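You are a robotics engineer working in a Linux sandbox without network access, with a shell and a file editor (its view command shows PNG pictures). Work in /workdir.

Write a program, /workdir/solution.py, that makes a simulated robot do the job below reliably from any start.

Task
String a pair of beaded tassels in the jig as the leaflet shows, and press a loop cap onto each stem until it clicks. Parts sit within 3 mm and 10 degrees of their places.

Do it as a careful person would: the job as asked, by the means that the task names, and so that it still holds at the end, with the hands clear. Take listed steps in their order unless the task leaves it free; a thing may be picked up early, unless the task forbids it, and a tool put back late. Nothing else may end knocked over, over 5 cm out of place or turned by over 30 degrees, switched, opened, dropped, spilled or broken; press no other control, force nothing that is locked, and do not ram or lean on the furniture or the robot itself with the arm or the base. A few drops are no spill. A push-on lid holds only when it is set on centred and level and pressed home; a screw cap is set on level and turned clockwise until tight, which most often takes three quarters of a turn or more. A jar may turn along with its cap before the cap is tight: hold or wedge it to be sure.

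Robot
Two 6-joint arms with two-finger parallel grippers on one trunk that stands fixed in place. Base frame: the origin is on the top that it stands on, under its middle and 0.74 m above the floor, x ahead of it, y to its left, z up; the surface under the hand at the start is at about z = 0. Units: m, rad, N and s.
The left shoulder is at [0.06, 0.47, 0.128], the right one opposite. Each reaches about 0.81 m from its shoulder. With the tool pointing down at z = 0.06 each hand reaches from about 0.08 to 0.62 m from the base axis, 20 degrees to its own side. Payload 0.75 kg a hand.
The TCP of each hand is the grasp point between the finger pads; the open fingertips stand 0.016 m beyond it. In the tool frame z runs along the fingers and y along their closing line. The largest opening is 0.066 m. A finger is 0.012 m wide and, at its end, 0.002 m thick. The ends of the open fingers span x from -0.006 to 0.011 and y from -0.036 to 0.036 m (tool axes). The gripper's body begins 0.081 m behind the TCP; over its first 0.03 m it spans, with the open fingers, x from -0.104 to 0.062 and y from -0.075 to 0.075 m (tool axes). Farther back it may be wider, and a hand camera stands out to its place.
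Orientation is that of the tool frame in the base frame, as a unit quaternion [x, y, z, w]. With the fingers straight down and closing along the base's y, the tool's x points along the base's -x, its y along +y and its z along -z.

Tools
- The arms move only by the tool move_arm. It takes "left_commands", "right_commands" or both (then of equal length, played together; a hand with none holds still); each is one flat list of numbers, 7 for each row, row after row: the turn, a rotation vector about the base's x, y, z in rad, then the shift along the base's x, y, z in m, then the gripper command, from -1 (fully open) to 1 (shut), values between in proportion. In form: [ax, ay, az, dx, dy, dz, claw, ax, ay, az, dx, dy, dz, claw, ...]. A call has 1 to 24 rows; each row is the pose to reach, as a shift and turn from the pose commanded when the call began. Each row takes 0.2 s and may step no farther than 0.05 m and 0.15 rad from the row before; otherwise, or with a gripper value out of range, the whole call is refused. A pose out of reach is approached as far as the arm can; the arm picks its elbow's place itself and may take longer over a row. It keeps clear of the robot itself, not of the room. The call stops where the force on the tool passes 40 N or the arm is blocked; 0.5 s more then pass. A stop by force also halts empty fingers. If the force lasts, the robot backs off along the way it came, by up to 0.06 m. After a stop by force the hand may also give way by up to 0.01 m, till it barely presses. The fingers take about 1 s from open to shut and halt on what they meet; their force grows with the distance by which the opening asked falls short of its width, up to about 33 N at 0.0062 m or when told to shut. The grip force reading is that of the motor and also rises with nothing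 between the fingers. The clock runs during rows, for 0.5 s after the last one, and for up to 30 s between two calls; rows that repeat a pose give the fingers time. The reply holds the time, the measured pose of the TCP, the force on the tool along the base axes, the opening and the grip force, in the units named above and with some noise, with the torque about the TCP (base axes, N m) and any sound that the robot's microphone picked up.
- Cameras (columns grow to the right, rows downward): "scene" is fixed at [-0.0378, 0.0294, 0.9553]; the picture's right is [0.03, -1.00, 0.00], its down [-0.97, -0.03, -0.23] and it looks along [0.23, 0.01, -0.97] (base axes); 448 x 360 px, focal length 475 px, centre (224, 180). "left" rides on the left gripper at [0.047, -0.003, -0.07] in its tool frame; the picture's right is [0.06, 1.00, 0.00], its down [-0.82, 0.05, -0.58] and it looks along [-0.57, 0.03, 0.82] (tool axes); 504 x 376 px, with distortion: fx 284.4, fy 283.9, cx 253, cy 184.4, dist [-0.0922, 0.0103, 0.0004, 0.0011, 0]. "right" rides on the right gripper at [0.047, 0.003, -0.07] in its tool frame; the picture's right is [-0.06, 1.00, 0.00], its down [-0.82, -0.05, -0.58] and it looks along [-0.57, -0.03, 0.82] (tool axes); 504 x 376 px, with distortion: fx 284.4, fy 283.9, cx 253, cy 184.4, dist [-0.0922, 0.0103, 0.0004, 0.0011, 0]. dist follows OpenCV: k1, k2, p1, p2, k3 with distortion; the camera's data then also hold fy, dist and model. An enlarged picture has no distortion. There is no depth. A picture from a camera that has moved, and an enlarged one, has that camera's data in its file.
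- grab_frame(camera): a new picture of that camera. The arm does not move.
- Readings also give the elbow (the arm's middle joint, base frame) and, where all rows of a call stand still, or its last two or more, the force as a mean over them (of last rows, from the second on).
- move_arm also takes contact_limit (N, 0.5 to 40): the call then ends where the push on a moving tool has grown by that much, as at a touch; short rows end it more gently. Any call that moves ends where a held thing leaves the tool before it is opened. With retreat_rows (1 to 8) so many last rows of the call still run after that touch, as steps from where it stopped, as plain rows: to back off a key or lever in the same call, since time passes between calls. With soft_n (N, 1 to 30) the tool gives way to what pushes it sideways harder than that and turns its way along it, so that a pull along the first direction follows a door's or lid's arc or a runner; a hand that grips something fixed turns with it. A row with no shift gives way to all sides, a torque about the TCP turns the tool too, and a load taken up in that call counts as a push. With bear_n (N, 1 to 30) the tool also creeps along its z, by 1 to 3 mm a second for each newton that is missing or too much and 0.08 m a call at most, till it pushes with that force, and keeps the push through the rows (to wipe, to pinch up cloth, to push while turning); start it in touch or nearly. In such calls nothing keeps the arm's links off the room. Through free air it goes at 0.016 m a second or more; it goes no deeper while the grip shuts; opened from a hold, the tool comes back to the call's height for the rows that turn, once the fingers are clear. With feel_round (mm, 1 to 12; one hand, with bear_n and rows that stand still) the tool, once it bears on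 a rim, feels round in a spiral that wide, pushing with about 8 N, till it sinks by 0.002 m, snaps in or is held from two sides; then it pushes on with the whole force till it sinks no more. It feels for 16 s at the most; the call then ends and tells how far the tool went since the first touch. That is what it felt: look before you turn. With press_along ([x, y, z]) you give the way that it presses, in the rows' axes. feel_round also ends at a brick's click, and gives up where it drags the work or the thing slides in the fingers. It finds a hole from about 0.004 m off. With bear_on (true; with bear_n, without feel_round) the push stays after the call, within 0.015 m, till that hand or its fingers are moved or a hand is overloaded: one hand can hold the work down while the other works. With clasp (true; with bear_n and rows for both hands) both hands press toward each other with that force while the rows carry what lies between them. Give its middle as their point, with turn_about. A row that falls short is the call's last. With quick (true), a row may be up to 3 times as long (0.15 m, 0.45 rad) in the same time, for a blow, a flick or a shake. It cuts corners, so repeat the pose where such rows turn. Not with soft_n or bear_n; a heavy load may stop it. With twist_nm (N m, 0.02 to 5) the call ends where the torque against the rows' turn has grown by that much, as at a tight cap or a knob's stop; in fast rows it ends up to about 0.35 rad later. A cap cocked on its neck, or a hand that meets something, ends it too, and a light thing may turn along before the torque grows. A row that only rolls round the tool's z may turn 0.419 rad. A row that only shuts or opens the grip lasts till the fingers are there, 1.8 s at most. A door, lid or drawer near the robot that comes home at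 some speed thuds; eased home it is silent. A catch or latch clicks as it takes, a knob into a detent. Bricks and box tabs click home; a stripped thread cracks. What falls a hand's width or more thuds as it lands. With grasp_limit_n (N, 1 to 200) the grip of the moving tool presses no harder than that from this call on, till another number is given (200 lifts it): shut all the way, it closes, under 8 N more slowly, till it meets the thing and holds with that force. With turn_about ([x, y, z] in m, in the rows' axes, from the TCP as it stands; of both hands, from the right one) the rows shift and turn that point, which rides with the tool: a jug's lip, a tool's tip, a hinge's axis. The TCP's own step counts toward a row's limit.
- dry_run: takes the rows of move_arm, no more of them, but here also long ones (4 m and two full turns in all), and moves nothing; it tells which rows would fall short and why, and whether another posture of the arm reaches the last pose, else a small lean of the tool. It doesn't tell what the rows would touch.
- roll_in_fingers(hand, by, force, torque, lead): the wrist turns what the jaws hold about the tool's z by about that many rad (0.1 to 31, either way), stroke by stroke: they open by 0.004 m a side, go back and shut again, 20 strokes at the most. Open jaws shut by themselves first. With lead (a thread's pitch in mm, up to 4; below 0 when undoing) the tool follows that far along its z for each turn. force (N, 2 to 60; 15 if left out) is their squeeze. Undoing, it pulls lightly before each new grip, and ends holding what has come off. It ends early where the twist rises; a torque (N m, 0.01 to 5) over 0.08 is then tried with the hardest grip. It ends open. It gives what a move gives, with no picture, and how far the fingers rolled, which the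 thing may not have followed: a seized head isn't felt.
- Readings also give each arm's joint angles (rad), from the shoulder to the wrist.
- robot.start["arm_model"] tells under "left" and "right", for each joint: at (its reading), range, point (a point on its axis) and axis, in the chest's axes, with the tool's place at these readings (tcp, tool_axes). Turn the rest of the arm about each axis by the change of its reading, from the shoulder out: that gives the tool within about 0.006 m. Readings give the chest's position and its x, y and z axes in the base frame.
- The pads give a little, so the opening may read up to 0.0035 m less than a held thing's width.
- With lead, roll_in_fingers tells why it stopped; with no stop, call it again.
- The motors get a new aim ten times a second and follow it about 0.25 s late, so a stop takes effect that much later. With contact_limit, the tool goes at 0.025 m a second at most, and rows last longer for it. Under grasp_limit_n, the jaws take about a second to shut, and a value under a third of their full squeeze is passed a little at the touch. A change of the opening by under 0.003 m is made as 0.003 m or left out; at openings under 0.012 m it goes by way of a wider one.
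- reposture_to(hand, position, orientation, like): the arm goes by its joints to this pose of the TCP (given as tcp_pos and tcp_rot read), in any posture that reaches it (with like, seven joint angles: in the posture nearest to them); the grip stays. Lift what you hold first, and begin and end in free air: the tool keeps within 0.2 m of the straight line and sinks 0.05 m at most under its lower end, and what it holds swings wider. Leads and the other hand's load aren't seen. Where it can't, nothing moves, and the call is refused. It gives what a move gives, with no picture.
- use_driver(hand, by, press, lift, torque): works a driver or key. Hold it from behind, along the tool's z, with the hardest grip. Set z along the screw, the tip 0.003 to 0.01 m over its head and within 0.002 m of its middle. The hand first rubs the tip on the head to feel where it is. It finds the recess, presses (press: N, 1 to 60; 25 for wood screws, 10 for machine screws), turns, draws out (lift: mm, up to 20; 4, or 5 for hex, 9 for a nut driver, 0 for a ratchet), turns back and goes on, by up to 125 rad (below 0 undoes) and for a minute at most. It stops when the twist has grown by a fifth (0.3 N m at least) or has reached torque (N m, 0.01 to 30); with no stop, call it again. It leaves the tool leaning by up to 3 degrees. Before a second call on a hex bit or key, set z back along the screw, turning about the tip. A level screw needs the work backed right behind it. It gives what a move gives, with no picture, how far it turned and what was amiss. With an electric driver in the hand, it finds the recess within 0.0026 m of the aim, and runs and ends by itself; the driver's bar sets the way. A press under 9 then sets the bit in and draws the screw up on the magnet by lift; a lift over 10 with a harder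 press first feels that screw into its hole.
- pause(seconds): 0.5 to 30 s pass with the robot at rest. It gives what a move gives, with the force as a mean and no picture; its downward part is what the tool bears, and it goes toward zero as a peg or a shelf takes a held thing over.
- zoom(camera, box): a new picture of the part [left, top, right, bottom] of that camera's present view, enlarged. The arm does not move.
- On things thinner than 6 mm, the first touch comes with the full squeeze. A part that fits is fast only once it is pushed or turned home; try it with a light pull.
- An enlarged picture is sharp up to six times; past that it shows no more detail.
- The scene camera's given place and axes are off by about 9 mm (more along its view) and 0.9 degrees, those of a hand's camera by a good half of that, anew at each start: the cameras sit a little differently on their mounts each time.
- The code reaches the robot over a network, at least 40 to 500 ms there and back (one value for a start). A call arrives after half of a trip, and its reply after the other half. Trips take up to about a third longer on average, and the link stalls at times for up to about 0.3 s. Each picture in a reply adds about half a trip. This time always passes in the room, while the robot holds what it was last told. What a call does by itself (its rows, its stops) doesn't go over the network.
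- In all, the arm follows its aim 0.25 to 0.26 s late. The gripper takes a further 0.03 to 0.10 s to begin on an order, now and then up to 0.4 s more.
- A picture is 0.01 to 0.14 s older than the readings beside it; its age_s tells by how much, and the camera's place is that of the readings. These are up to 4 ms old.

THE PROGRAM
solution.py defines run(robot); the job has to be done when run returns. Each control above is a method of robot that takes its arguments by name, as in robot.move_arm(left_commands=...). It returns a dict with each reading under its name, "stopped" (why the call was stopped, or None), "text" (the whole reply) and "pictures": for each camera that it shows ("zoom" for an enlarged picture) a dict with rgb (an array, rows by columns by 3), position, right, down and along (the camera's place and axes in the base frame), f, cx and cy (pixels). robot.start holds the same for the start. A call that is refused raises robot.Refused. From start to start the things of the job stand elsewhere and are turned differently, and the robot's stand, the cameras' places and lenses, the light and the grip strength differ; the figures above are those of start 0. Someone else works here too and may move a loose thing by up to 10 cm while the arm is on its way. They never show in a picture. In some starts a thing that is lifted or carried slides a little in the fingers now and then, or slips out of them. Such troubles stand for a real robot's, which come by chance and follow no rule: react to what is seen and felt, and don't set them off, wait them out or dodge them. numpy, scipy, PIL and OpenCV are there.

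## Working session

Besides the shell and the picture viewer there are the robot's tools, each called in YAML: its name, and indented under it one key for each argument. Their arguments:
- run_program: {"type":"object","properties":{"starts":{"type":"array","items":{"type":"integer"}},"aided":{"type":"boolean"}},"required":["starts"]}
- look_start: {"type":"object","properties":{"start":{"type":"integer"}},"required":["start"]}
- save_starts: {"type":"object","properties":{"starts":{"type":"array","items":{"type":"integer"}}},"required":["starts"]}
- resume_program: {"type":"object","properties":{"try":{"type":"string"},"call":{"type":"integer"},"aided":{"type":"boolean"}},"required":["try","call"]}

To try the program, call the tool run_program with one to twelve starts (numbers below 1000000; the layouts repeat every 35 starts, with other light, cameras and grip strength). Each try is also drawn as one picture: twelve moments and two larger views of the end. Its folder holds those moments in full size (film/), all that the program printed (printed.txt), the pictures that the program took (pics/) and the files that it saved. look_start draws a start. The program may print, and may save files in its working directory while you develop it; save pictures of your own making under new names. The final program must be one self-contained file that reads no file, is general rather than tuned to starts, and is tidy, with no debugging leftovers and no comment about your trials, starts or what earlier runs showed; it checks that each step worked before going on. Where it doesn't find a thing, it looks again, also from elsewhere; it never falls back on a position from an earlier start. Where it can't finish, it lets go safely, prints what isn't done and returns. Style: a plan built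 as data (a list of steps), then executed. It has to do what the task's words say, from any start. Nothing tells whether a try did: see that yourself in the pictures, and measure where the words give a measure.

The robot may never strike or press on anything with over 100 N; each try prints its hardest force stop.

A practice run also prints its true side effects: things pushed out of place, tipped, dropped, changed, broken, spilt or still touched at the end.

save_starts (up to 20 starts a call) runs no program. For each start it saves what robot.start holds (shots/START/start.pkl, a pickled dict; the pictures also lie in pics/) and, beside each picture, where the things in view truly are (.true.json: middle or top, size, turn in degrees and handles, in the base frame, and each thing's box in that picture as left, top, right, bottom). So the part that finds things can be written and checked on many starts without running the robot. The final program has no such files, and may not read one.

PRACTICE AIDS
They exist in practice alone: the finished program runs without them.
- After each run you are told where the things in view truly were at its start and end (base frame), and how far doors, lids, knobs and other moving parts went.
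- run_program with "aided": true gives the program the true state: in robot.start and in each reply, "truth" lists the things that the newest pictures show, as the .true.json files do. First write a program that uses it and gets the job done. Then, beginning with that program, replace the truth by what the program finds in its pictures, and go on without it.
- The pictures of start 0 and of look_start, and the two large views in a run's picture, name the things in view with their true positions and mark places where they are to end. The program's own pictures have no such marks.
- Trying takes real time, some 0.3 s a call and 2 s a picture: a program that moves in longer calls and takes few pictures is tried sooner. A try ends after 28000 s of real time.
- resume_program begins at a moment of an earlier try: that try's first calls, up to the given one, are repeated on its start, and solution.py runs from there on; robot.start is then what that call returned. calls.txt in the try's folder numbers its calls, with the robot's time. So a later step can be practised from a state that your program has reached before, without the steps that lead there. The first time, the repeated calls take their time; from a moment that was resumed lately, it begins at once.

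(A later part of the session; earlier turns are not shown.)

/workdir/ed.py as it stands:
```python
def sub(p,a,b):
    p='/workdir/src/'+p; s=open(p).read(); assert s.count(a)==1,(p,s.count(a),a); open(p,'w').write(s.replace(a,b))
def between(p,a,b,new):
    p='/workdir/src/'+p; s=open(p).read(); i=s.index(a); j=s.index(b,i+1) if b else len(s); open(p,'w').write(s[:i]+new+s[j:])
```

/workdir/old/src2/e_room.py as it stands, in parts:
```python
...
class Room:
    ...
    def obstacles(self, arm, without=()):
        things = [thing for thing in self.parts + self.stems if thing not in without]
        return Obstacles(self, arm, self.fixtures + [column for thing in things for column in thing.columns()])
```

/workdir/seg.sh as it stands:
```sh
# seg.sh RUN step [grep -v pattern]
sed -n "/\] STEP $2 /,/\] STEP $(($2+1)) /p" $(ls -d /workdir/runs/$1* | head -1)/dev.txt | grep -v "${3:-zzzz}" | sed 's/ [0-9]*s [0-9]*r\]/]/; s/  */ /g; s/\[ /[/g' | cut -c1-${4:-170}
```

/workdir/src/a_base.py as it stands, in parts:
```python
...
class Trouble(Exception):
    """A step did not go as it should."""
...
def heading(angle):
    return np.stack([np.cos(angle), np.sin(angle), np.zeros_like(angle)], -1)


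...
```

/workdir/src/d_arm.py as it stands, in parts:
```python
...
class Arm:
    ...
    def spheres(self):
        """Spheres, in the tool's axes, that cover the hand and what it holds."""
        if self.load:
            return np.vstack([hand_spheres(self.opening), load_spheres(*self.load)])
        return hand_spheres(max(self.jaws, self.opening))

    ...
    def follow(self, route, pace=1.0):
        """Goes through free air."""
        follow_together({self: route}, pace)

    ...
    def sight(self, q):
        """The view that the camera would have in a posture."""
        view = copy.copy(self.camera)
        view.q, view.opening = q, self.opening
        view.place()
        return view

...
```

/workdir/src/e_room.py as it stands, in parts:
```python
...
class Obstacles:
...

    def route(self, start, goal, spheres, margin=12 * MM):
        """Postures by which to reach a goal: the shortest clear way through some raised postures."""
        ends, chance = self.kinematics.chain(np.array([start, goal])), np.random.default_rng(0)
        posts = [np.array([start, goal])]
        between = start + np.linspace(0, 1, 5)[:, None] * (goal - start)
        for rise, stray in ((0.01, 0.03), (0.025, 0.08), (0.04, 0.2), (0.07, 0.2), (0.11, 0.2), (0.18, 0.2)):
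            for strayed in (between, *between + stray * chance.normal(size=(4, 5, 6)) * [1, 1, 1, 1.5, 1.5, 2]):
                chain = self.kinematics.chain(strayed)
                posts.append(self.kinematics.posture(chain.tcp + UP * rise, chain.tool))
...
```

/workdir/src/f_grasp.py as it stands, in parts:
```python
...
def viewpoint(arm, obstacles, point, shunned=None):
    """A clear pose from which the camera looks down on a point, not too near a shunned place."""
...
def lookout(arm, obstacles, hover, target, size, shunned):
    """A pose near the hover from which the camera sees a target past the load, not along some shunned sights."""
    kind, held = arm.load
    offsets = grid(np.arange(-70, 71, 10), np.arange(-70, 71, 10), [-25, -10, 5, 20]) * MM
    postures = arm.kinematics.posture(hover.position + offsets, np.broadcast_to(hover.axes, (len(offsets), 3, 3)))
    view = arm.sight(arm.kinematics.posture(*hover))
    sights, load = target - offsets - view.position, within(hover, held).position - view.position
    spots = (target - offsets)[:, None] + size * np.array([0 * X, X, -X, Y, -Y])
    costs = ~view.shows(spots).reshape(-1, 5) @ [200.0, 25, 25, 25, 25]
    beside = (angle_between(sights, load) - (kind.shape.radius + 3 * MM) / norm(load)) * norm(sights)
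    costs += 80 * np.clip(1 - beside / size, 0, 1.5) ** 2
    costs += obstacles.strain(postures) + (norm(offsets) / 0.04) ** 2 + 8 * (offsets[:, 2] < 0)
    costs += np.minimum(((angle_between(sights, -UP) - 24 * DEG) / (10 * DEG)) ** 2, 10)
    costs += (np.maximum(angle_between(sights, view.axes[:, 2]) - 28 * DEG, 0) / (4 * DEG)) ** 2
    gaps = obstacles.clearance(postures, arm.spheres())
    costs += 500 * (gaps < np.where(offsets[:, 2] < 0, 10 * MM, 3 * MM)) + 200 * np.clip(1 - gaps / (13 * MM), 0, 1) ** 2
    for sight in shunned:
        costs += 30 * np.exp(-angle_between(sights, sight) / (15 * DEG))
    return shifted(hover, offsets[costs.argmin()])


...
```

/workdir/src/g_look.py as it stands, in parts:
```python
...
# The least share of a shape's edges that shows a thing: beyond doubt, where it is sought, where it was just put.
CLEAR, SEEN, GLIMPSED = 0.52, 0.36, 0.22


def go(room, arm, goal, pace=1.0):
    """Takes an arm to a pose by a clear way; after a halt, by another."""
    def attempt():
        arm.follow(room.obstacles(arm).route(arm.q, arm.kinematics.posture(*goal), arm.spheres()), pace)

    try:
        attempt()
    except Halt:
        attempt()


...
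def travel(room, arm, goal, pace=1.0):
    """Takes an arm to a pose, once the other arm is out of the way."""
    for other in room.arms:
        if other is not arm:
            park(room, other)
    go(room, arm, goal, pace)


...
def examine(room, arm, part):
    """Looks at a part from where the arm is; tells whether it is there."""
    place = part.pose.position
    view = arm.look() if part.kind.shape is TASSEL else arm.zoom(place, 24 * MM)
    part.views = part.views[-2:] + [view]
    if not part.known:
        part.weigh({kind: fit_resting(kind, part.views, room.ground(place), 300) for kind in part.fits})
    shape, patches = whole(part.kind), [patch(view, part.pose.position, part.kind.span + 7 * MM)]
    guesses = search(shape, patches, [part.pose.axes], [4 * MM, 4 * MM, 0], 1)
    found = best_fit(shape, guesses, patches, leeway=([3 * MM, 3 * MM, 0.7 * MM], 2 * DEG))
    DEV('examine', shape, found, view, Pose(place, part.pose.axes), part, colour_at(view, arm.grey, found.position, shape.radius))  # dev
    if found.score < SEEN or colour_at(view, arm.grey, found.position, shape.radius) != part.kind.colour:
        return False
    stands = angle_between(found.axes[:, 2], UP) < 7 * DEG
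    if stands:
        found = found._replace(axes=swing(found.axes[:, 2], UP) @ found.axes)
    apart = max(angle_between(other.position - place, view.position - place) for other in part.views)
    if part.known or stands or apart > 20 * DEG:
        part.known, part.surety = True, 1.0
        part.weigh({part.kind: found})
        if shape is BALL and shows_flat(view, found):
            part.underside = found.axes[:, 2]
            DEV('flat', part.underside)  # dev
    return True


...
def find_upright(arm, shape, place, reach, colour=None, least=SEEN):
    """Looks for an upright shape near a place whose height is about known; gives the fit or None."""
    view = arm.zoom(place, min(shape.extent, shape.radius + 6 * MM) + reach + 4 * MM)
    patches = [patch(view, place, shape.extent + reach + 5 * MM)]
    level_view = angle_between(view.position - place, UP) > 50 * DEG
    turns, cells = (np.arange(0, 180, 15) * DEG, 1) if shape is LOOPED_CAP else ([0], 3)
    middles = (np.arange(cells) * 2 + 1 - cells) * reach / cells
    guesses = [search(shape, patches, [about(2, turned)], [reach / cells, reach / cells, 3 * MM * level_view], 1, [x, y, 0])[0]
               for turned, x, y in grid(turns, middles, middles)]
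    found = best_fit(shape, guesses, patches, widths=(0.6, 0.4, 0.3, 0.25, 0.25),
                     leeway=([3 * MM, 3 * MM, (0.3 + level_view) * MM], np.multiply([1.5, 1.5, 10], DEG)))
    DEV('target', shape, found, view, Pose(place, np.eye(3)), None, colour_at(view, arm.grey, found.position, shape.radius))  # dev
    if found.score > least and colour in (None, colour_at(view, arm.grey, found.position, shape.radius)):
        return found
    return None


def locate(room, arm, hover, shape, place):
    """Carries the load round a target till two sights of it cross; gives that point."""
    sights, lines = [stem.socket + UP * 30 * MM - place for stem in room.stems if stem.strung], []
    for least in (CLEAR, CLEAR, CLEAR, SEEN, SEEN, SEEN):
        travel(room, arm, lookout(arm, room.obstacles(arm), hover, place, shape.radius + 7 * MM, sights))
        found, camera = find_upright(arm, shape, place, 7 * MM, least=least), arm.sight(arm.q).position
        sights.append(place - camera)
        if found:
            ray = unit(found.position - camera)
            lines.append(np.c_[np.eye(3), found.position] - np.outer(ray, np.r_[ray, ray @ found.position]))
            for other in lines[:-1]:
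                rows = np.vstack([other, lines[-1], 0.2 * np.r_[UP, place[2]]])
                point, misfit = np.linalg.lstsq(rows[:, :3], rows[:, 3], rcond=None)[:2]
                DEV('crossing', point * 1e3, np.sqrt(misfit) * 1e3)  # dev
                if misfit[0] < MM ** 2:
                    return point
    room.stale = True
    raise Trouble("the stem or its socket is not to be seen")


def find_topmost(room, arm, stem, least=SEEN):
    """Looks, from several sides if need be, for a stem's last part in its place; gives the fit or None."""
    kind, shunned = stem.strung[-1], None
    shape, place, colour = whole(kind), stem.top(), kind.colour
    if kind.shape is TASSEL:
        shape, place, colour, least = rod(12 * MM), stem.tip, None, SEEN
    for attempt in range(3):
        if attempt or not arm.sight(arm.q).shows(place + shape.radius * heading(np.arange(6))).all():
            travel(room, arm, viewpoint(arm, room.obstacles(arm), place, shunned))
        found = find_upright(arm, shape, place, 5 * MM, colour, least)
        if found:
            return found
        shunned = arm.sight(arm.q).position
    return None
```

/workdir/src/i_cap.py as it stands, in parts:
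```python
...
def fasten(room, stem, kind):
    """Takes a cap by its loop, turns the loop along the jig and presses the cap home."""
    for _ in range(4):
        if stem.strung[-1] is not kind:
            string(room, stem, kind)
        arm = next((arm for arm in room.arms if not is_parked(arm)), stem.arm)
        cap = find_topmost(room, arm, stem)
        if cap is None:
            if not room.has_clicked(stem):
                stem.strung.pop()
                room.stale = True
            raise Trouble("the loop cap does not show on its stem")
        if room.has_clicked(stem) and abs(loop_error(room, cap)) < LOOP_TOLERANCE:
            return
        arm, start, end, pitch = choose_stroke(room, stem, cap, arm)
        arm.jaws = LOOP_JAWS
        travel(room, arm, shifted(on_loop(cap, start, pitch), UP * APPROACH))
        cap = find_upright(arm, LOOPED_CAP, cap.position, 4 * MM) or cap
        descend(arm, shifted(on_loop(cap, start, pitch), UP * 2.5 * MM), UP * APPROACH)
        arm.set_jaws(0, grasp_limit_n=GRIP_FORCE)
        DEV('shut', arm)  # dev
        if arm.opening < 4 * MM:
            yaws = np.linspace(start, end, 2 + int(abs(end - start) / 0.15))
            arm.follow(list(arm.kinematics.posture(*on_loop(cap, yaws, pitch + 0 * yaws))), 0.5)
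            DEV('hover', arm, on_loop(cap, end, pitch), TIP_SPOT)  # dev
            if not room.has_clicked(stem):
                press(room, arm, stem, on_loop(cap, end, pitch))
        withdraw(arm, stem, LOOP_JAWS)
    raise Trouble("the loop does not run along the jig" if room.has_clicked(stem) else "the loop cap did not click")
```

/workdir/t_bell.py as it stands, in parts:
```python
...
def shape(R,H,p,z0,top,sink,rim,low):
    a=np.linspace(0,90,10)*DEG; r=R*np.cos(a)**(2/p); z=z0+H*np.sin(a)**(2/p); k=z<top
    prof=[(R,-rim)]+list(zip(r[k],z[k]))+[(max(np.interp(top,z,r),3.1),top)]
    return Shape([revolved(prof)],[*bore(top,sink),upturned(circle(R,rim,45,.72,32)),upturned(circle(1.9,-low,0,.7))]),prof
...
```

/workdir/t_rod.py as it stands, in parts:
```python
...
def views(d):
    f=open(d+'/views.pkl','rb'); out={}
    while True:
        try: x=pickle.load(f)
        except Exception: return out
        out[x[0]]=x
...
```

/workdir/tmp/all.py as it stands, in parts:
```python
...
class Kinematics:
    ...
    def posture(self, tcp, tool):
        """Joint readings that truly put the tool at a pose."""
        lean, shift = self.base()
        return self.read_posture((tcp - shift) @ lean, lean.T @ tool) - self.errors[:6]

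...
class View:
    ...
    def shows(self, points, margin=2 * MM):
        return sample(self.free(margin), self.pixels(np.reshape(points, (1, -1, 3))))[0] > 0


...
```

```bash
cd /workdir && cp -r src old/src_before_reach && cat > tmp/e.py <<'E'
import ed
ed.sub('g_look.py','''        arm.follow(room.obstacles(arm).route(arm.q, arm.kinematics.posture(*goal), arm.spheres()), pace)
''','''        for post in room.obstacles(arm).route(arm.q, arm.kinematics.posture(*goal), arm.spheres()):
            arm.follow([post], pace)
''')
ed.sub('g_look.py','''"""Takes an arm to a pose by a clear way; after a halt, by another."""''','''"""Takes an arm to a pose by a clear way, stopping at each corner; after a halt, by another way."""''')
ed.sub('e_room.py','margin=12 * MM):','margin=20 * MM):')
ed.sub('f_grasp.py','gaps / (13 * MM)','gaps / (16 * MM)')
ed.sub('g_look.py','find_upright(arm, shape, place, 7 * MM, least=least)','find_upright(arm, shape, place, SEARCH_REACH, least=least)')
ed.sub('g_look.py','''CLEAR, SEEN, GLIMPSED = 0.52, 0.36, 0.22
''','''CLEAR, SEEN, GLIMPSED = 0.52, 0.36, 0.22
# How far from where one arm has seen a thing the other may see it.
SEARCH_REACH = 12 * MM
''')
ed.sub('g_look.py','''    for attempt in range(3):
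        if attempt or not arm.sight(arm.q).shows(place + shape.radius * heading(np.arange(6))).all():
            travel(room, arm, viewpoint(arm, room.obstacles(arm), place, shunned))
        found = find_upright(arm, shape, place, 5 * MM, colour, least)
''','''    for reach in (5 * MM, SEARCH_REACH, SEARCH_REACH):
        if shunned is not None or not arm.sight(arm.q).shows(place + shape.radius * heading(np.arange(6))).all():
            travel(room, arm, viewpoint(arm, room.obstacles(arm), place, shunned))
        found = find_upright(arm, shape, place, reach, colour, least)
''')
ed.sub('g_look.py','''    turns, cells = (np.arange(0, 180, 15) * DEG, 1) if shape is LOOPED_CAP else ([0], 3)
''','''    turns, cells = (np.arange(0, 180, 15) * DEG, 1 + (reach > 5 * MM)) if shape is LOOPED_CAP else ([0], 3)
''')
ed.sub('i_cap.py','''        cap = find_upright(arm, LOOPED_CAP, cap.position, 4 * MM) or cap
''','''        cap = find_upright(arm, LOOPED_CAP, cap.position, SEARCH_REACH, kind.colour)
        if cap is None:
            raise Trouble("the loop cap does not show from above")
        stem.tip = np.r_[cap.position[:2], stem.tip[2]]
''')
E
PYTHONPATH=. python3 tmp/e.py && grep -n "SEARCH_REACH" src/*.py; cat tmp/tround.py; cat tmp/two.sh; cat vw.py
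```

```text
src/g_look.py:8:SEARCH_REACH = 12 * MM
src/g_look.py:132:        found, camera = find_upright(arm, shape, place, SEARCH_REACH, least=least), arm.sight(arm.q).position
src/g_look.py:153:    for reach in (5 * MM, SEARCH_REACH, SEARCH_REACH):
src/i_cap.py:67:        cap = find_upright(arm, LOOPED_CAP, cap.position, SEARCH_REACH, kind.colour)
from vw import *
import sys,time,types,sol
sol.DEV=lambda *a:None
D=pickle.load(open('tmp/round.pkl','rb')); part=int(sys.argv[1]); mode=sys.argv[2]
fold=lambda t:min(t,180-t)
out=[]; t0=time.time()
for k,(run,n,tag,nm,tilt,f,g,vs) in enumerate(D):
    f,g,kind=Fit(*f),Pose(*g),KINDS[nm]
    if tag!=mode: continue
    if tag=='examine' and fold(tilt)<10 and k%4: continue
    if tag=='held' and angle_between(f.axes[:,2],-UP)<35*DEG and fold(tilt)<30 and k%8: continue
    if (k//8)%2!=part: continue
    vs=[copy.copy(v) for v in vs]
    for v in vs: v.rgb=cv2.imdecode(v.rgb,1)
    if tag=='examine':
        ground=f.position*[1,1,0]+UP*(8*MM if f.position[2]>kind.foot+5*MM else 0)
        new=fit_resting(kind,vs,ground,300); R=np.eye(3)
    else:
        v=vs[0]; R=v.kinematics.chain(v.q).tool
        arm=types.SimpleNamespace(load=(kind,g),zoom=lambda *a:v,pose=lambda:Pose(0*X,np.eye(3)))
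        try: examine_load(arm)
        except Trouble: print('trouble',run,n); continue
        new=arm.load[1]
    a,b=(fold(angle_between(R@x.axes[:,2],UP)/DEG) for x in (f,new))
    out.append((run,n,nm,len(vs),fold(tilt),round(a),round(b)))
    if abs(b-fold(tilt))>6 or abs(a-fold(tilt))>6: print(*out[-1],'BAD' if abs(b-fold(tilt))>6 else '')
A=np.array([o[4:] for o in out]); print(len(A),'old bad',(np.abs(A[:,1]-A[:,0])>6).sum(),'new bad',(np.abs(A[:,2]-A[:,0])>6).sum(),time.time()-t0)
cd /workdir; s=$1; shift; export PYTHONPATH=.:$PYTHONPATH OMP_NUM_THREADS=1
python3 $s 0 "$@" > tmp/o0.txt 2>&1 & python3 $s 1 "$@" > tmp/o1.txt 2>&1; wait; cat tmp/o0.txt tmp/o1.txt
from sv import *
def read_views(run):
    import glob
    f=open(glob.glob(f'runs/{run}*')[0]+'/views.pkl','rb'); out=[]
    while True:
        try: n,tag,nm,ft,v,g,T,off=pickle.load(f)
        except EOFError: return out
        v.rgb=cv2.imdecode(v.rgb,1); out.append((n,tag,nm,Fit(*ft),v,Pose(*g[:2]),T,off))
```

```bash
cd /workdir && grep -h "target loop cap" runs/0{22,23,35}_*/dev.txt | awk '{for(i=1;i<=NF;i++) if($i ~ /^#/) print int($(i+1)*20)/20, $NF}' | sort | uniq -c; grep -H "target loop cap" runs/0{22,23,35}_*/dev.txt | awk '{for(i=1;i<=NF;i++) if($i ~ /^#/ && ($(i+1)<0.45 || $NF!="brass")) print}' | cut -c1-220 | head -40
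```

```text
      1 0.1 plain
     13 0.15 brass
      1 0.15 plain
     13 0.2 brass
      1 0.25 plain
      1 0.3 brass
      2 0.4 brass
      4 0.45 brass
     16 0.5 brass
     51 0.55 brass
     93 0.6 brass
     51 0.65 brass
     28 0.7 brass
      5 0.75 brass
      2 0.8 brass
runs/022_start40/dev.txt:[425 644s 1416r] target loop cap #127 0.44 at [267.5 -24.7 177.3] moved [ 0.2 -0.   0. ]  tilt 1 loop 37 brass
runs/023_start67/dev.txt:[547 947s 2218r] target loop cap #146 0.42 at [224.   98.7 178.9] moved [1.7 4.7 0. ]  tilt 1 loop 78 brass
runs/035_start102/dev.txt:[522 988s 1992r] target loop cap #135 0.16 at [222.9  96.5 178.9] moved [1.2 4.6 0. ]  tilt 0 loop 108 brass
runs/035_start102/dev.txt:[529 1001s 2064r] target loop cap #136 0.19 at [222.   97.9 178.3] moved [-0.2  5.2  0. ]  tilt 1 loop 9 brass
runs/035_start102/dev.txt:[531 1004s 2069r] target loop cap #137 0.20 at [222.6  98.2 178.3] moved [ 0.5  5.5 -0. ]  tilt 1 loop 28 brass
runs/035_start102/dev.txt:[533 1008s 2073r] target loop cap #138 0.20 at [223.3  97.6 178.3] moved [ 1.1  4.9 -0. ]  tilt 0 loop 155 brass
runs/035_start102/dev.txt:[537 1012s 2078r] target loop cap #139 0.22 at [223.6  98.3 178.3] moved [ 1.4  5.6 -0. ]  tilt 1 loop 25 brass
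runs/035_start102/dev.txt:[539 1016s 2083r] target loop cap #140 0.20 at [222.7  98.1 178.3] moved [0.5 5.4 0. ]  tilt 0 loop 22 brass
runs/035_start102/dev.txt:[541 1020s 2089r] target loop cap #141 0.20 at [221.8  98.  178.3] moved [-0.4  5.3  0. ]  tilt 0 loop 7 brass
runs/035_start102/dev.txt:[545 1024s 2093r] target loop cap #142 0.22 at [222.5  98.1 178.3] moved [0.3 5.4 0. ]  tilt 1 loop 10 brass
runs/035_start102/dev.txt:[547 1027s 2098r] target loop cap #143 0.19 at [222.7  98.2 178.3] moved [ 0.6  5.5 -0. ]  tilt 1 loop 21 brass
runs/035_start102/dev.txt:[549 1031s 2102r] target loop cap #144 0.19 at [225.   96.9 178.3] moved [ 2.8  4.2 -0. ]  tilt 2 loop 151 brass
runs/035_start102/dev.txt:[553 1035s 2107r] target loop cap #145 0.18 at [222.1  98.  178.3] moved [-0.   5.3  0. ]  tilt 1 loop 9 brass
runs/035_start102/dev.txt:[555 1038s 2111r] target loop cap #146 0.18 at [222.6  98.2 178.3] moved [ 0.4  5.5 -0. ]  tilt 1 loop 20 brass
runs/035_start102/dev.txt:[557 1042s 2115r] target loop cap #147 0.21 at [222.4  98.1 178.3] moved [0.2 5.4 0. ]  tilt 1 loop 8 brass
runs/035_start102/dev.txt:[561 1046s 2120r] target loop cap #148 0.22 at [223.6  98.4 178.3] moved [1.4 5.8 0. ]  tilt 1 loop 32 brass
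runs/035_start102/dev.txt:[563 1049s 2123r] target loop cap #149 0.18 at [222.7  98.  178.3] moved [ 0.6  5.3 -0. ]  tilt 1 loop 23 brass
runs/035_start102/dev.txt:[565 1053s 2128r] target loop cap #150 0.19 at [221.6  97.8 178.3] moved [-0.6  5.1 -0. ]  tilt 1 loop 29 brass
runs/035_start102/dev.txt:[569 1057s 2132r] target loop cap #151 0.20 at [222.2  97.9 178.3] moved [ 0.1  5.2 -0. ]  tilt 0 loop 30 brass
runs/035_start102/dev.txt:[571 1060s 2136r] target loop cap #152 0.19 at [222.4  98.2 178.3] moved [0.2 5.5 0. ]  tilt 1 loop 20 brass
runs/035_start102/dev.txt:[573 1064s 2141r] target loop cap #153 0.18 at [221.7  98.1 178.3] moved [-0.5  5.4  0. ]  tilt 1 loop 29 brass
runs/035_start102/dev.txt:[577 1068s 2146r] target loop cap #154 0.22 at [223.7  98.4 178.3] moved [1.5 5.8 0. ]  tilt 1 loop 27 brass
runs/035_start102/dev.txt:[579 1072s 2150r] target loop cap #155 0.19 at [222.7  98.2 178.3] moved [0.5 5.5 0. ]  tilt 1 loop 21 brass
runs/035_start102/dev.txt:[581 1075s 2154r] target loop cap #156 0.22 at [223.7  98.5 178.3] moved [ 1.5  5.8 -0. ]  tilt 1 loop 19 brass
runs/035_start104/dev.txt:[526 988s 2056r] target loop cap #136 0.15 at [192.4 120.8 181.2] moved [-3.5  3.3 -0. ]  tilt 2 loop 155 brass
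runs/035_start104/dev.txt:[539 1007s 2157r] target loop cap #137 0.20 at [191.2 122.1 180. ] moved [-5.3  5.   0. ]  tilt 1 loop 28 brass
runs/035_start104/dev.txt:[541 1011s 2161r] target loop cap #138 0.11 at [192.5 119.8 180. ] moved [-4.   2.7 -0. ]  tilt 1 loop 74 plain
runs/035_start104/dev.txt:[543 1014s 2166r] target loop cap #139 0.15 at [191.6 119.6 180. ] moved [-5.   2.5 -0. ]  tilt 1 loop 179 plain
runs/035_start109/dev.txt:[450 696s 1528r] target loop cap #128 0.34 at [295.7 137.5 178.1] moved [1.9 5.1 0.1]  tilt 2 loop 93 brass
runs/035_start109/dev.txt:[463 714s 1619r] target loop cap #129 0.22 at [291.4 137.4 178. ] moved [-3.1  5.3  0. ]  tilt 1 loop 134 brass
runs/035_start109/dev.txt:[465 717s 1624r] target loop cap #130 0.19 at [297.2 138.2 177.9] moved [ 2.7  6.  -0. ]  tilt 1 loop 171 brass
runs/035_start109/dev.txt:[467 720s 1628r] target loop cap #131 0.26 at [289.3 133.8 178. ] moved [-5.2  1.7  0. ]  tilt 2 loop 98 plain
```

```bash
cd /workdir && time sh tmp/two.sh tmp/tround.py held; sh seg.sh 035_start131 4 | cut -c1-200 | head -60
```

```text
023_start69 43 silk ball 1 14 61 14 
023_start69 48 silk ball 1 80 70 70 BAD
035_start119 42 silk ball 1 81 1 81 
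035_start119 43 silk ball 1 81 0 80 
035_start119 46 silk ball 1 81 2 80 
035_start119 47 silk ball 1 83 2 81 
035_start119 50 silk ball 1 84 2 83 
035_start119 51 silk ball 1 82 1 81 
035_start119 54 silk ball 1 81 3 80 
035_start119 55 silk ball 1 84 1 83 
035_start131 49 silk ball 1 82 50 50 BAD
035_start131 52 silk ball 1 34 1 1 BAD
035_start131 53 silk ball 1 34 0 0 BAD
035_start131 56 silk ball 1 34 0 0 BAD
035_start131 57 silk ball 1 34 3 3 BAD
035_start131 82 silk ball 1 6 1 39 BAD
85 old bad 15 new bad 7 74.54536938667297
035_start105 40 silk ball 1 80 34 33 BAD
035_start105 43 silk ball 1 46 5 45 
035_start119 39 silk ball 1 81 19 82 
035_start119 58 silk ball 1 83 1 83 
035_start119 59 silk ball 1 83 0 82 
035_start119 62 silk ball 1 82 3 81 
035_start131 60 silk ball 1 32 2 2 BAD
035_start131 61 silk ball 1 30 2 2 BAD
035_start131 64 silk ball 1 28 1 1 BAD
035_start131 65 silk ball 1 29 1 1 BAD
035_start131 68 silk ball 1 27 1 1 BAD
035_start131 69 silk ball 1 29 2 2 BAD
035_start131 72 silk ball 1 30 1 1 BAD
80 old bad 13 new bad 8 66.72588658332825
[175] STEP 4 set the silk ball in place 0
[175] pick silk ball [380.3 217.2 9.1] known False left direct True cost 18.1
[178] examine silk ball #43 0.78 at [379.1 217.6 11.1] moved [-1.1 0.4 2. ] tilt 0 [('silk', 0, -1, 1, 180)] {'tasse': -3, 'silk ': 52} 1 pink
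[178] flat [-0. -0. 1.]
[178] pick silk ball [379.1 217.6 11.1] known True left direct False cost 47.5
[181] examine silk ball #44 0.66 at [378.9 216.4 12. ] moved [-0.3 -1.2 0.9] tilt 2 [('silk', 1, 0, 0, 180)] {'silk ': 53} 2 pink
[181] pick silk ball [378.9 216.4 12. ] known True left direct False cost 41.3
[183] grasp miss [-0.2 0.9 -0.6] cost 27.3 jaws 37 tilt 50 pitch 130 spot [2. 0. 13.]
[184] shut opening 24.6 force 26.1 
[186] held silk ball #45 0.64 at [2.5 0.4 11.6] moved [1.2 0.4 -0.5] turned 2 pitch 128 roll -0 
[194] put down silk ball [200.5 -100.5 15.5] 87.69880767627977
[194] pick silk ball [200.5 -100.5 15.5] known False left direct True cost 7.5
[197] examine silk ball #46 0.72 at [200.8 -101.2 14.6] moved [0.3 -0.7 -0.9] tilt 99 [('silk', 1, -1, -2, 99)] {'silk ': 40} 1 pink
[197] pick silk ball [200.8 -101.2 14.6] known False right direct True cost 7.9
[200] examine silk ball #47 0.53 at [202.1 -103.6 12.6] moved [1.3 -2.4 -2. ] tilt 3 [('silk', -1, 1, 0, 99)] {'silk ': 54} 2 pink
[200] pick silk ball [202.1 -103.6 12.6] known True right direct True cost 1.4
[202] examine silk ball #48 0.54 at [202. -103.7 12.4] moved [-0.2 -0.1 -0.2] tilt 0 [('silk', 0, 1, 1, 99)] {'silk ': 27} 3 pink
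[202] pick silk ball [202. -103.7 12.4] known True right direct True cost 1.1
[205] grasp miss [0.2 -0.5 -0.2] cost 1.1 jaws 37 tilt 10 pitch 10 spot [4. 0. 8.]
[206] shut opening 24.6 force 26.1 
[208] held silk ball #49 0.55 at [1.9 0.3 8. ] moved [-1.7 0. 0.6] turned 50 pitch -37 roll 20 
[210] target rod #50 0.64 at [209.7 47.6 177. ] moved [-1.2 -2.1 0. ] tilt 0 brass
[212] target rod #51 0.67 at [210.5 45.4 178.3] moved [-0.5 -4.3 1.3] tilt 0 brass
[212] crossing [209.8 47.6 177.2] [0.2]
[214] held silk ball #52 0.52 at [2.1 0.2 7.5] moved [0.2 -0.1 -0.6] turned 1 pitch -37 roll 19 
[217] hover miss [0.2 0.5 -0.3] F [2.2, 7.8, -0.8] op 24.6 
[218] down miss [1.1 4.9 11.7] F [2.3, 6.5, 13.1] op 24.6 
[220] held silk ball #53 0.56 at [2.1 0.2 7.5] moved [-0. -0. -0.] turned 1 pitch -37 roll 19 
[222] target rod #54 0.60 at [209.8 47.3 177.2] moved [-0.1 -0.3 -0. ] tilt 0 brass
[224] target rod #55 0.70 at [210. 48.9 176.6] moved [0.2 1.3 -0.6] tilt 0 plain
[224] crossing [209.9 47.5 177.1] [0.3]
[226] held silk ball #56 0.54 at [2.2 0.1 7.3] moved [0.1 -0. -0.2] turned 0 pitch -37 roll 19 
[230] hover miss [0. -0.2 0.2] F [2.4, 6.9, 0.1] op 24.6 
[231] down miss [-1.4 4.2 12.1] F [0.5, 2.0, 12.4] op 24.6 
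[233] held silk ball #57 0.51 at [2.2 0.1 7.2] moved [0. -0. -0.1] turned 2 pitch -38 roll 17 
[235] target rod #58 0.59 at [210. 47.6 177.1] moved [0.1 0.1 0. ] tilt 0 brass
[237] target rod #59 0.67 at [211.8 49.5 174.5] moved [1.9 2.1 -2.7] tilt 0 brass
[237] crossing [210. 47.8 176.7] [0.2]
[239] held silk ball #60 0.52 at [2.3 0.1 7. ] moved [0.1 -0. -0.2] turned 2 pitch -41 roll 17 
[240] hover miss [-0.1 0.3 0.5] F [4.4, 13.8, 1.8] op 24.6 
[241] down miss [-0.3 4.4 11.5] F [3.4, 7.3, 13.1] op 24.6 
[243] held silk ball #61 0.52 at [2.2 0.1 7.1] moved [-0.1 0. 0.2] turned 2 pitch -43 roll 16 
[245] target rod #62 0.59 at [210. 47.9 176.7] moved [-0. 0.1 -0.1] tilt 0 brass
[247] target rod #63 0.72 at [210.5 43.6 179.3] moved [0.5 -4.2 2.6] tilt 0 plain
[247] crossing [210. 47.6 177.1] [0.3]
[249] held silk ball #64 0.55 at [2.3 0.1 7.1] moved [0.1 0. -0.1] turned 1 pitch -43 roll 17 
[251] hover miss [0.5 -0.4 0.2] F [-3.2, -8.2, -1.0] op 24.6 
[252] down miss [1. 3.6 12. ] F [3.2, 6.4, 13.0] op 24.6 
[254] held silk ball #65 0.55 at [2.4 0.2 7. ] moved [0. 0. -0.1] turned 1 pitch -43 roll 17 
[256] target rod #66 0.61 at [210.1 47.7 177.1] moved [0.1 0. -0.1] tilt 0 brass
[258] target rod #67 0.67 at [210.5 43.5 179.3] moved [0.5 -4.2 2.2] tilt 0 plain
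[258] crossing [210. 47.5 177.4] [0.2]
[260] held silk ball #68 0.55 at [2.4 0.2 7. ] moved [0.1 0. -0. ] turned 1 pitch -42 roll 17 
[262] hover miss [0.6 0.1 -0.3] F [3.9, 8.3, 0.9] op 24.6 
[263] down miss [0.9 3.5 11.3] F [2.4, 7.7, 13.4] op 24.6 
[265] held silk ball #69 0.51 at [2.2 0.2 7.3] moved [-0.2 0. 0.3] turned 2 pitch -41 roll 18 
[267] target rod #70 0.54 at [210. 47.2 177.3] moved [-0.1 -0.2 -0.1] tilt 0 brass
[269] target rod #71 0.71 at [210.7 43.2 179.6] moved [0.7 -4.3 2.2] tilt 0 plain
[269] crossing [210.2 47.5 177.3] [0.4]
[271] held silk ball #72 0.55 at [2.1 0.2 7.4] moved [-0.1 0. 0.2] turned 1 pitch -39 roll 18 
real	1m15.618s
user	2m14.891s
sys	0m3.658s
```

```bash
cd /workdir && cat show.sh; sh show.sh 035_start131 43 57; sed -n '/STEP 4/,/STEP 5/p' runs/035_start131/dev.txt | tail -32 | cut -c1-200
```

```text
# show.sh RUNPREFIX [first last] : montage of the dev pictures
cd /workdir; d=$(ls -d runs/$1* | tail -1); python3 - $d ${2:-0} ${3:-999} <<'P'
import sys,glob; from mont import mont
F=[f for f in sorted(glob.glob(sys.argv[1]+'/d[0-9]*.jpg')) if int(sys.argv[2])<=int(f.split('/')[-1][1:4])<=int(sys.argv[3])]
mont(F,'tmp/m.png',min(7,len(F)))
P
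[379 587s 1334r] target rod #103 0.71 at [209.7  49.2 178.1] moved [-0.4 -0.1  0. ]  tilt 0  brass
[381 589s 1338r] target rod #104 0.45 at [212.6  54.8 175.2] moved [ 2.4  5.6 -2.9]  tilt 0  plain
[383 591s 1342r] target rod #105 0.69 at [210.6  49.1 178.4] moved [ 0.4 -0.2  0.4]  tilt 0  plain
[383 591s 1342r] crossing [210.   49.5 178.1] [0.5]
[385 593s 1348r] held silk ball #106 0.60 at [ 4.7 -0.1 10.5] moved [ 0.  -0.   0.1] turned 1 pitch 89 roll -5 
[391 600s 1356r] hover miss [-0.1  0.2 -0.5] F [0.8, -1.0, -6.3] op 24.3  
[392 602s 1358r] down miss [0.8 0.1 9.8] F [1.1, 2.9, 8.3] op 24.3  
[393 603s 1360r] TROUBLE the silk ball does not go on
[400 615s 1373r] put down silk ball [159.6 -60.2  14.5] 49.16209372432204
[400 615s 1373r] pick silk ball [ 221.7 -224.8   15.5] known False left direct True cost 7.3
[403 624s 1384r] examine silk ball #107 0.63 at [ 220.2 -223.    19.8] moved [-1.5  1.8  4.3]  tilt 34 [('silk', 1, -1, 0, 0)] {'tasse': -5, 'silk ': 38} 1  pink
[403 624s 1385r] pick silk ball [ 220.2 -223.    19.9] known False right direct True cost 4.9
[406 636s 1411r] examine silk ball #108 0.80 at [ 221.1 -225.8   18.8] moved [ 0.9 -2.8 -1. ]  tilt 0 [('silk', 0, 1, 1, 0)] {'tasse': -15, 'silk ': 72} 2  pink
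[406 636s 1412r] pick silk ball [ 221.1 -225.8   18.8] known True right direct True cost 2.6
[408 643s 1419r] examine silk ball #109 0.79 at [ 221.2 -225.9   18.3] moved [ 0.1 -0.1 -0.5]  tilt 0 [('silk', 0, 2, 2, 0)] {'silk ': 54} 3  pink
[408 643s 1422r] pick silk ball [ 221.2 -225.9   18.3] known True right direct True cost 1.8
[410 648s 1427r] grasp miss [-0.1 -1.2 -0.3] cost 1.8 jaws 37 tilt 20 pitch 20 spot [ 4.   0.  10.5]
[411 649s 1428r] shut opening 24.6 force 25.8 
[413 651s 1432r] held silk ball #110 0.72 at [3.5 0.1 9. ] moved [ 0.1 -1.7  0. ] turned 0 pitch 20 roll 0 
[415 656s 1440r] target rod #111 0.60 at [209.3  47.6 178. ] moved [-0.7 -1.9 -0. ]  tilt 0  plain
[417 658s 1445r] target rod #112 0.71 at [209.   48.2 178.1] moved [-1.  -1.2  0. ]  tilt 0  brass
[417 658s 1445r] crossing [209.2  47.9 178.2] [0.5]
[419 660s 1451r] held silk ball #113 0.66 at [ 3.5 -0.1  9. ] moved [ 0.  -0.2  0. ] turned 0 pitch 20 roll 0 
[421 663s 1455r] hover miss [ 0.3 -0.2 -0.9] F [0.1, 1.1, 2.8] op 24.6  
[422 665s 1457r] down miss [-0.4  0.6 -0. ] F [6.0, 17.1, 4.3] op 24.6  
[423 665s 1462r] held silk ball #114 0.67 at [ 3.5 -0.1  9. ] moved [-0. -0.  0.] turned 0 pitch 20 roll 0 
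[424 668s 1467r] down miss [0.  0.9 1.4] F [6.5, 16.2, 4.1] op 24.6  
[425 670s 1472r] down miss [ 1.1 -0.3  1.2] F [0.8, 3.4, 6.0] op 24.6  
[426 670s 1475r] held silk ball #115 0.61 at [ 3.6 -0.1  8.9] moved [ 0.1  0.  -0.2] turned 0 pitch 20 roll 0 
[429 673s 1482r] target silk ball #116 0.64 at [209.5  47.7 103.7] moved [ 0.3 -0.2  0.2]  tilt 1  pink
[429 673s 1482r] done [('pink', 1, 0, 96, 0), ('bell', 1, -1, 84, 0), ('silk', 1, -1, 104, 0)]
[429 673s 1482r] STEP 5 set the silk ball in place 1
```

View /workdir/tmp/m.png

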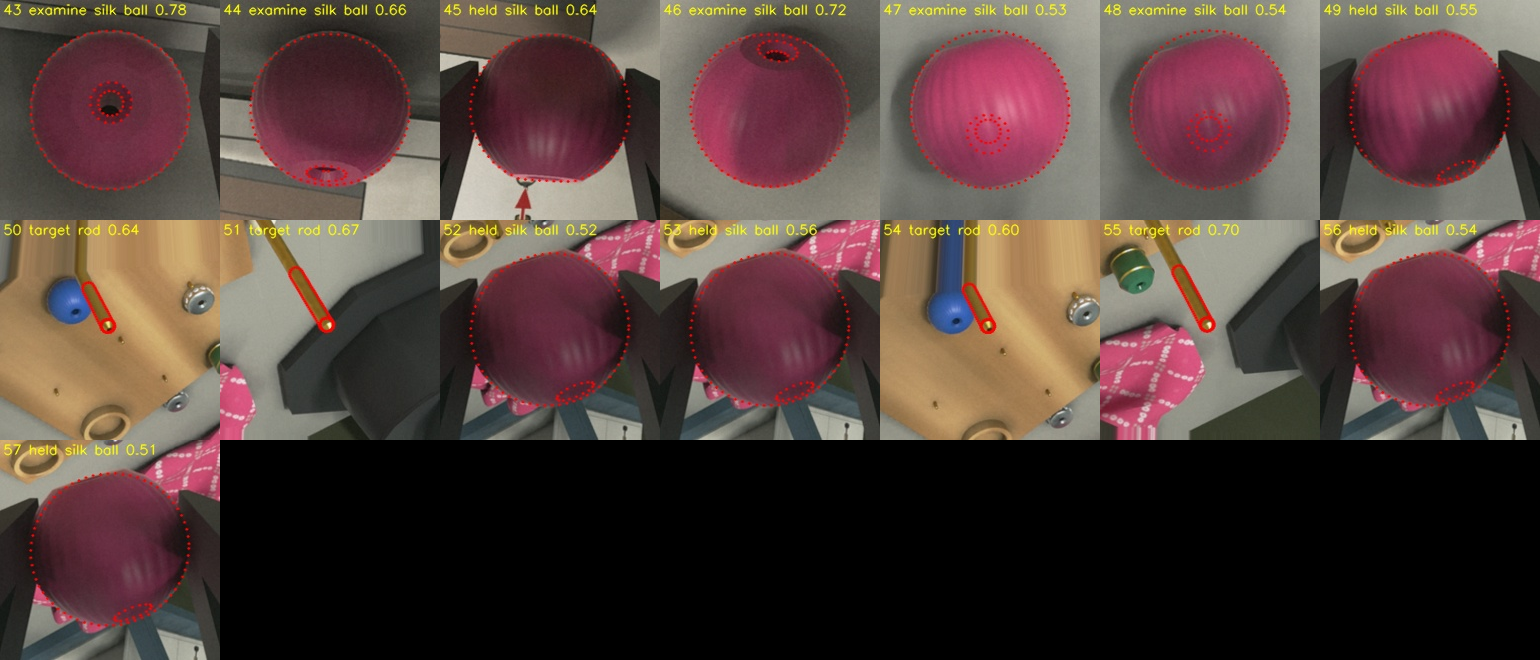

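```bash
cd /workdir && cat > tmp/e.py <<'E'
import ed
ed.sub('g_look.py','''    part.views = part.views[-2:] + [view]
''','''    part.views = [other for other in part.views[-2:] if other.kinematics is arm.kinematics] + [view]
''')
E
PYTHONPATH=. python3 tmp/e.py && sed -i 's/    vs=\[copy.copy(v) for v in vs\]/    vs=[copy.copy(v) for v in vs if v.kinematics.shoulder[1]*vs[-1].kinematics.shoulder[1]>0]/' tmp/tround.py && sh tmp/two.sh tmp/tround.py examine
```

```text
035_start121 39 silk ball 2 81 5 82 
035_start121 40 silk ball 3 81 1 82 
035_start131 47 silk ball 1 81 3 81 
035_start131 48 silk ball 2 81 0 80 
48 old bad 4 new bad 0 119.3988471031189
034_start16 6 silk ball 3 81 81 32 BAD
035_start105 39 silk ball 2 81 32 81 
035_start119 38 silk ball 1 81 1 83 
50 old bad 2 new bad 1 141.26357793807983
```

```bash
cd /workdir && sed -n '/STEP 4/,/STEP 5/p' runs/035_start131/dev.txt | grep -v "target\|crossing" | sed -n '48,75p' | cut -c1-200; sh show.sh 035_start131 77 90
```

```text
[288 466s 1103r] examine silk ball #73 0.77 at [157.8 -37.3  13.9] moved [-1.   1.7 -2.6]  tilt 40 [('silk', 1, -1, -1, 139)] {'silk ': 48} 1  pink
[288 466s 1103r] pick silk ball [157.8 -37.3  13.9] known False left direct True cost 3.3
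[290 472s 1115r] examine silk ball #74 0.74 at [157.9 -38.4  12.8] moved [ 0.1 -1.1 -1. ]  tilt 41 [('silk', 1, 0, 0, 139)] {'silk ': 90} 2  pink
[290 472s 1115r] flat [-0.6  0.2  0.8]
[290 472s 1116r] pick silk ball [157.9 -38.4  12.8] known True right direct True cost 13.0
[294 489s 1135r] examine silk ball #75 0.71 at [159.7 -40.1  12.6] moved [ 1.8 -1.7 -0.3]  tilt 41 [('silk', -1, 2, 0, 139)] {'silk ': 48} 3  pink
[294 489s 1135r] pick silk ball [159.7 -40.1  12.6] known True right direct True cost 9.1
[296 490s 1138r] examine silk ball #76 0.77 at [159.5 -39.9  12.6] moved [-0.2  0.2  0. ]  tilt 41 [('silk', -1, 2, 0, 139)] {'silk ': 30} 3  pink
[296 490s 1139r] pick silk ball [159.5 -39.9  12.6] known True right direct True cost 9.1
[300 496s 1144r] grasp miss [ 1.3  0.5 -0. ] cost 9.1 jaws 37 tilt 51 pitch 90 spot [ 4.   0.  10.5]
[301 497s 1146r] shut opening 24.3 force 26.1 
[303 498s 1151r] held silk ball #77 0.61 at [ 4.4  0.5 10.1] moved [ 1.1 -1.3 -0.9] turned 4 pitch 90 roll -3 
[312 514s 1188r] held silk ball #81 0.62 at [ 4.5  0.1 10.3] moved [ 0.1 -0.4  0.2] turned 1 pitch 90 roll -3 
[314 517s 1192r] hover miss [-0.5 -0.3  0.3] F [0.4, 2.5, 4.4] op 24.3  
[315 518s 1197r] down miss [-0.   0.4 10. ] F [-0.8, -1.5, 10.3] op 24.3  
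[317 520s 1201r] held silk ball #82 0.58 at [ 4.5 -0.  10.3] moved [ 0.  -0.1  0. ] turned 1 pitch 89 roll -4 
[325 528s 1218r] held silk ball #86 0.62 at [ 4.5 -0.1 10.4] moved [ 0.  -0.   0.1] turned 2 pitch 89 roll -6 
[330 534s 1225r] hover miss [ 0.2 -0.6 -0.8] F [-1.9, -6.8, 0.2] op 24.3  
[331 536s 1227r] down miss [ 1.8 -0.   9.8] F [1.0, 3.2, 6.4] op 24.3  
[333 537s 1231r] held silk ball #87 0.63 at [ 4.5 -0.1 10.4] moved [-0. -0.  0.] turned 0 pitch 89 roll -6 
[341 545s 1251r] held silk ball #91 0.66 at [ 4.5 -0.1 10.5] moved [-0.  -0.   0.1] turned 0 pitch 89 roll -6 
[346 552s 1260r] hover miss [ 0.2 -0.2  0.3] F [4.4, 6.1, -2.8] op 24.3  
[347 553s 1263r] down miss [0.3 0.2 9.7] F [-1.6, -2.2, 8.8] op 24.3  
[349 554s 1268r] held silk ball #92 0.66 at [ 4.6 -0.  10.4] moved [ 0.1  0.  -0.1] turned 0 pitch 89 roll -6 
[357 562s 1286r] held silk ball #96 0.65 at [ 4.6 -0.1 10.5] moved [-0.  -0.   0.1] turned 0 pitch 88 roll -6 
[359 566s 1290r] hover miss [ 0.6  0.1 -0.3] F [6.7, 10.1, -5.3] op 24.3  
[360 567s 1292r] down miss [0.4 1.2 9.5] F [-0.1, -1.4, 8.4] op 24.3  
[362 568s 1296r] held silk ball #97 0.64 at [ 4.6 -0.1 10.5] moved [-0. -0.  0.] turned 0 pitch 89 roll -6 
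```

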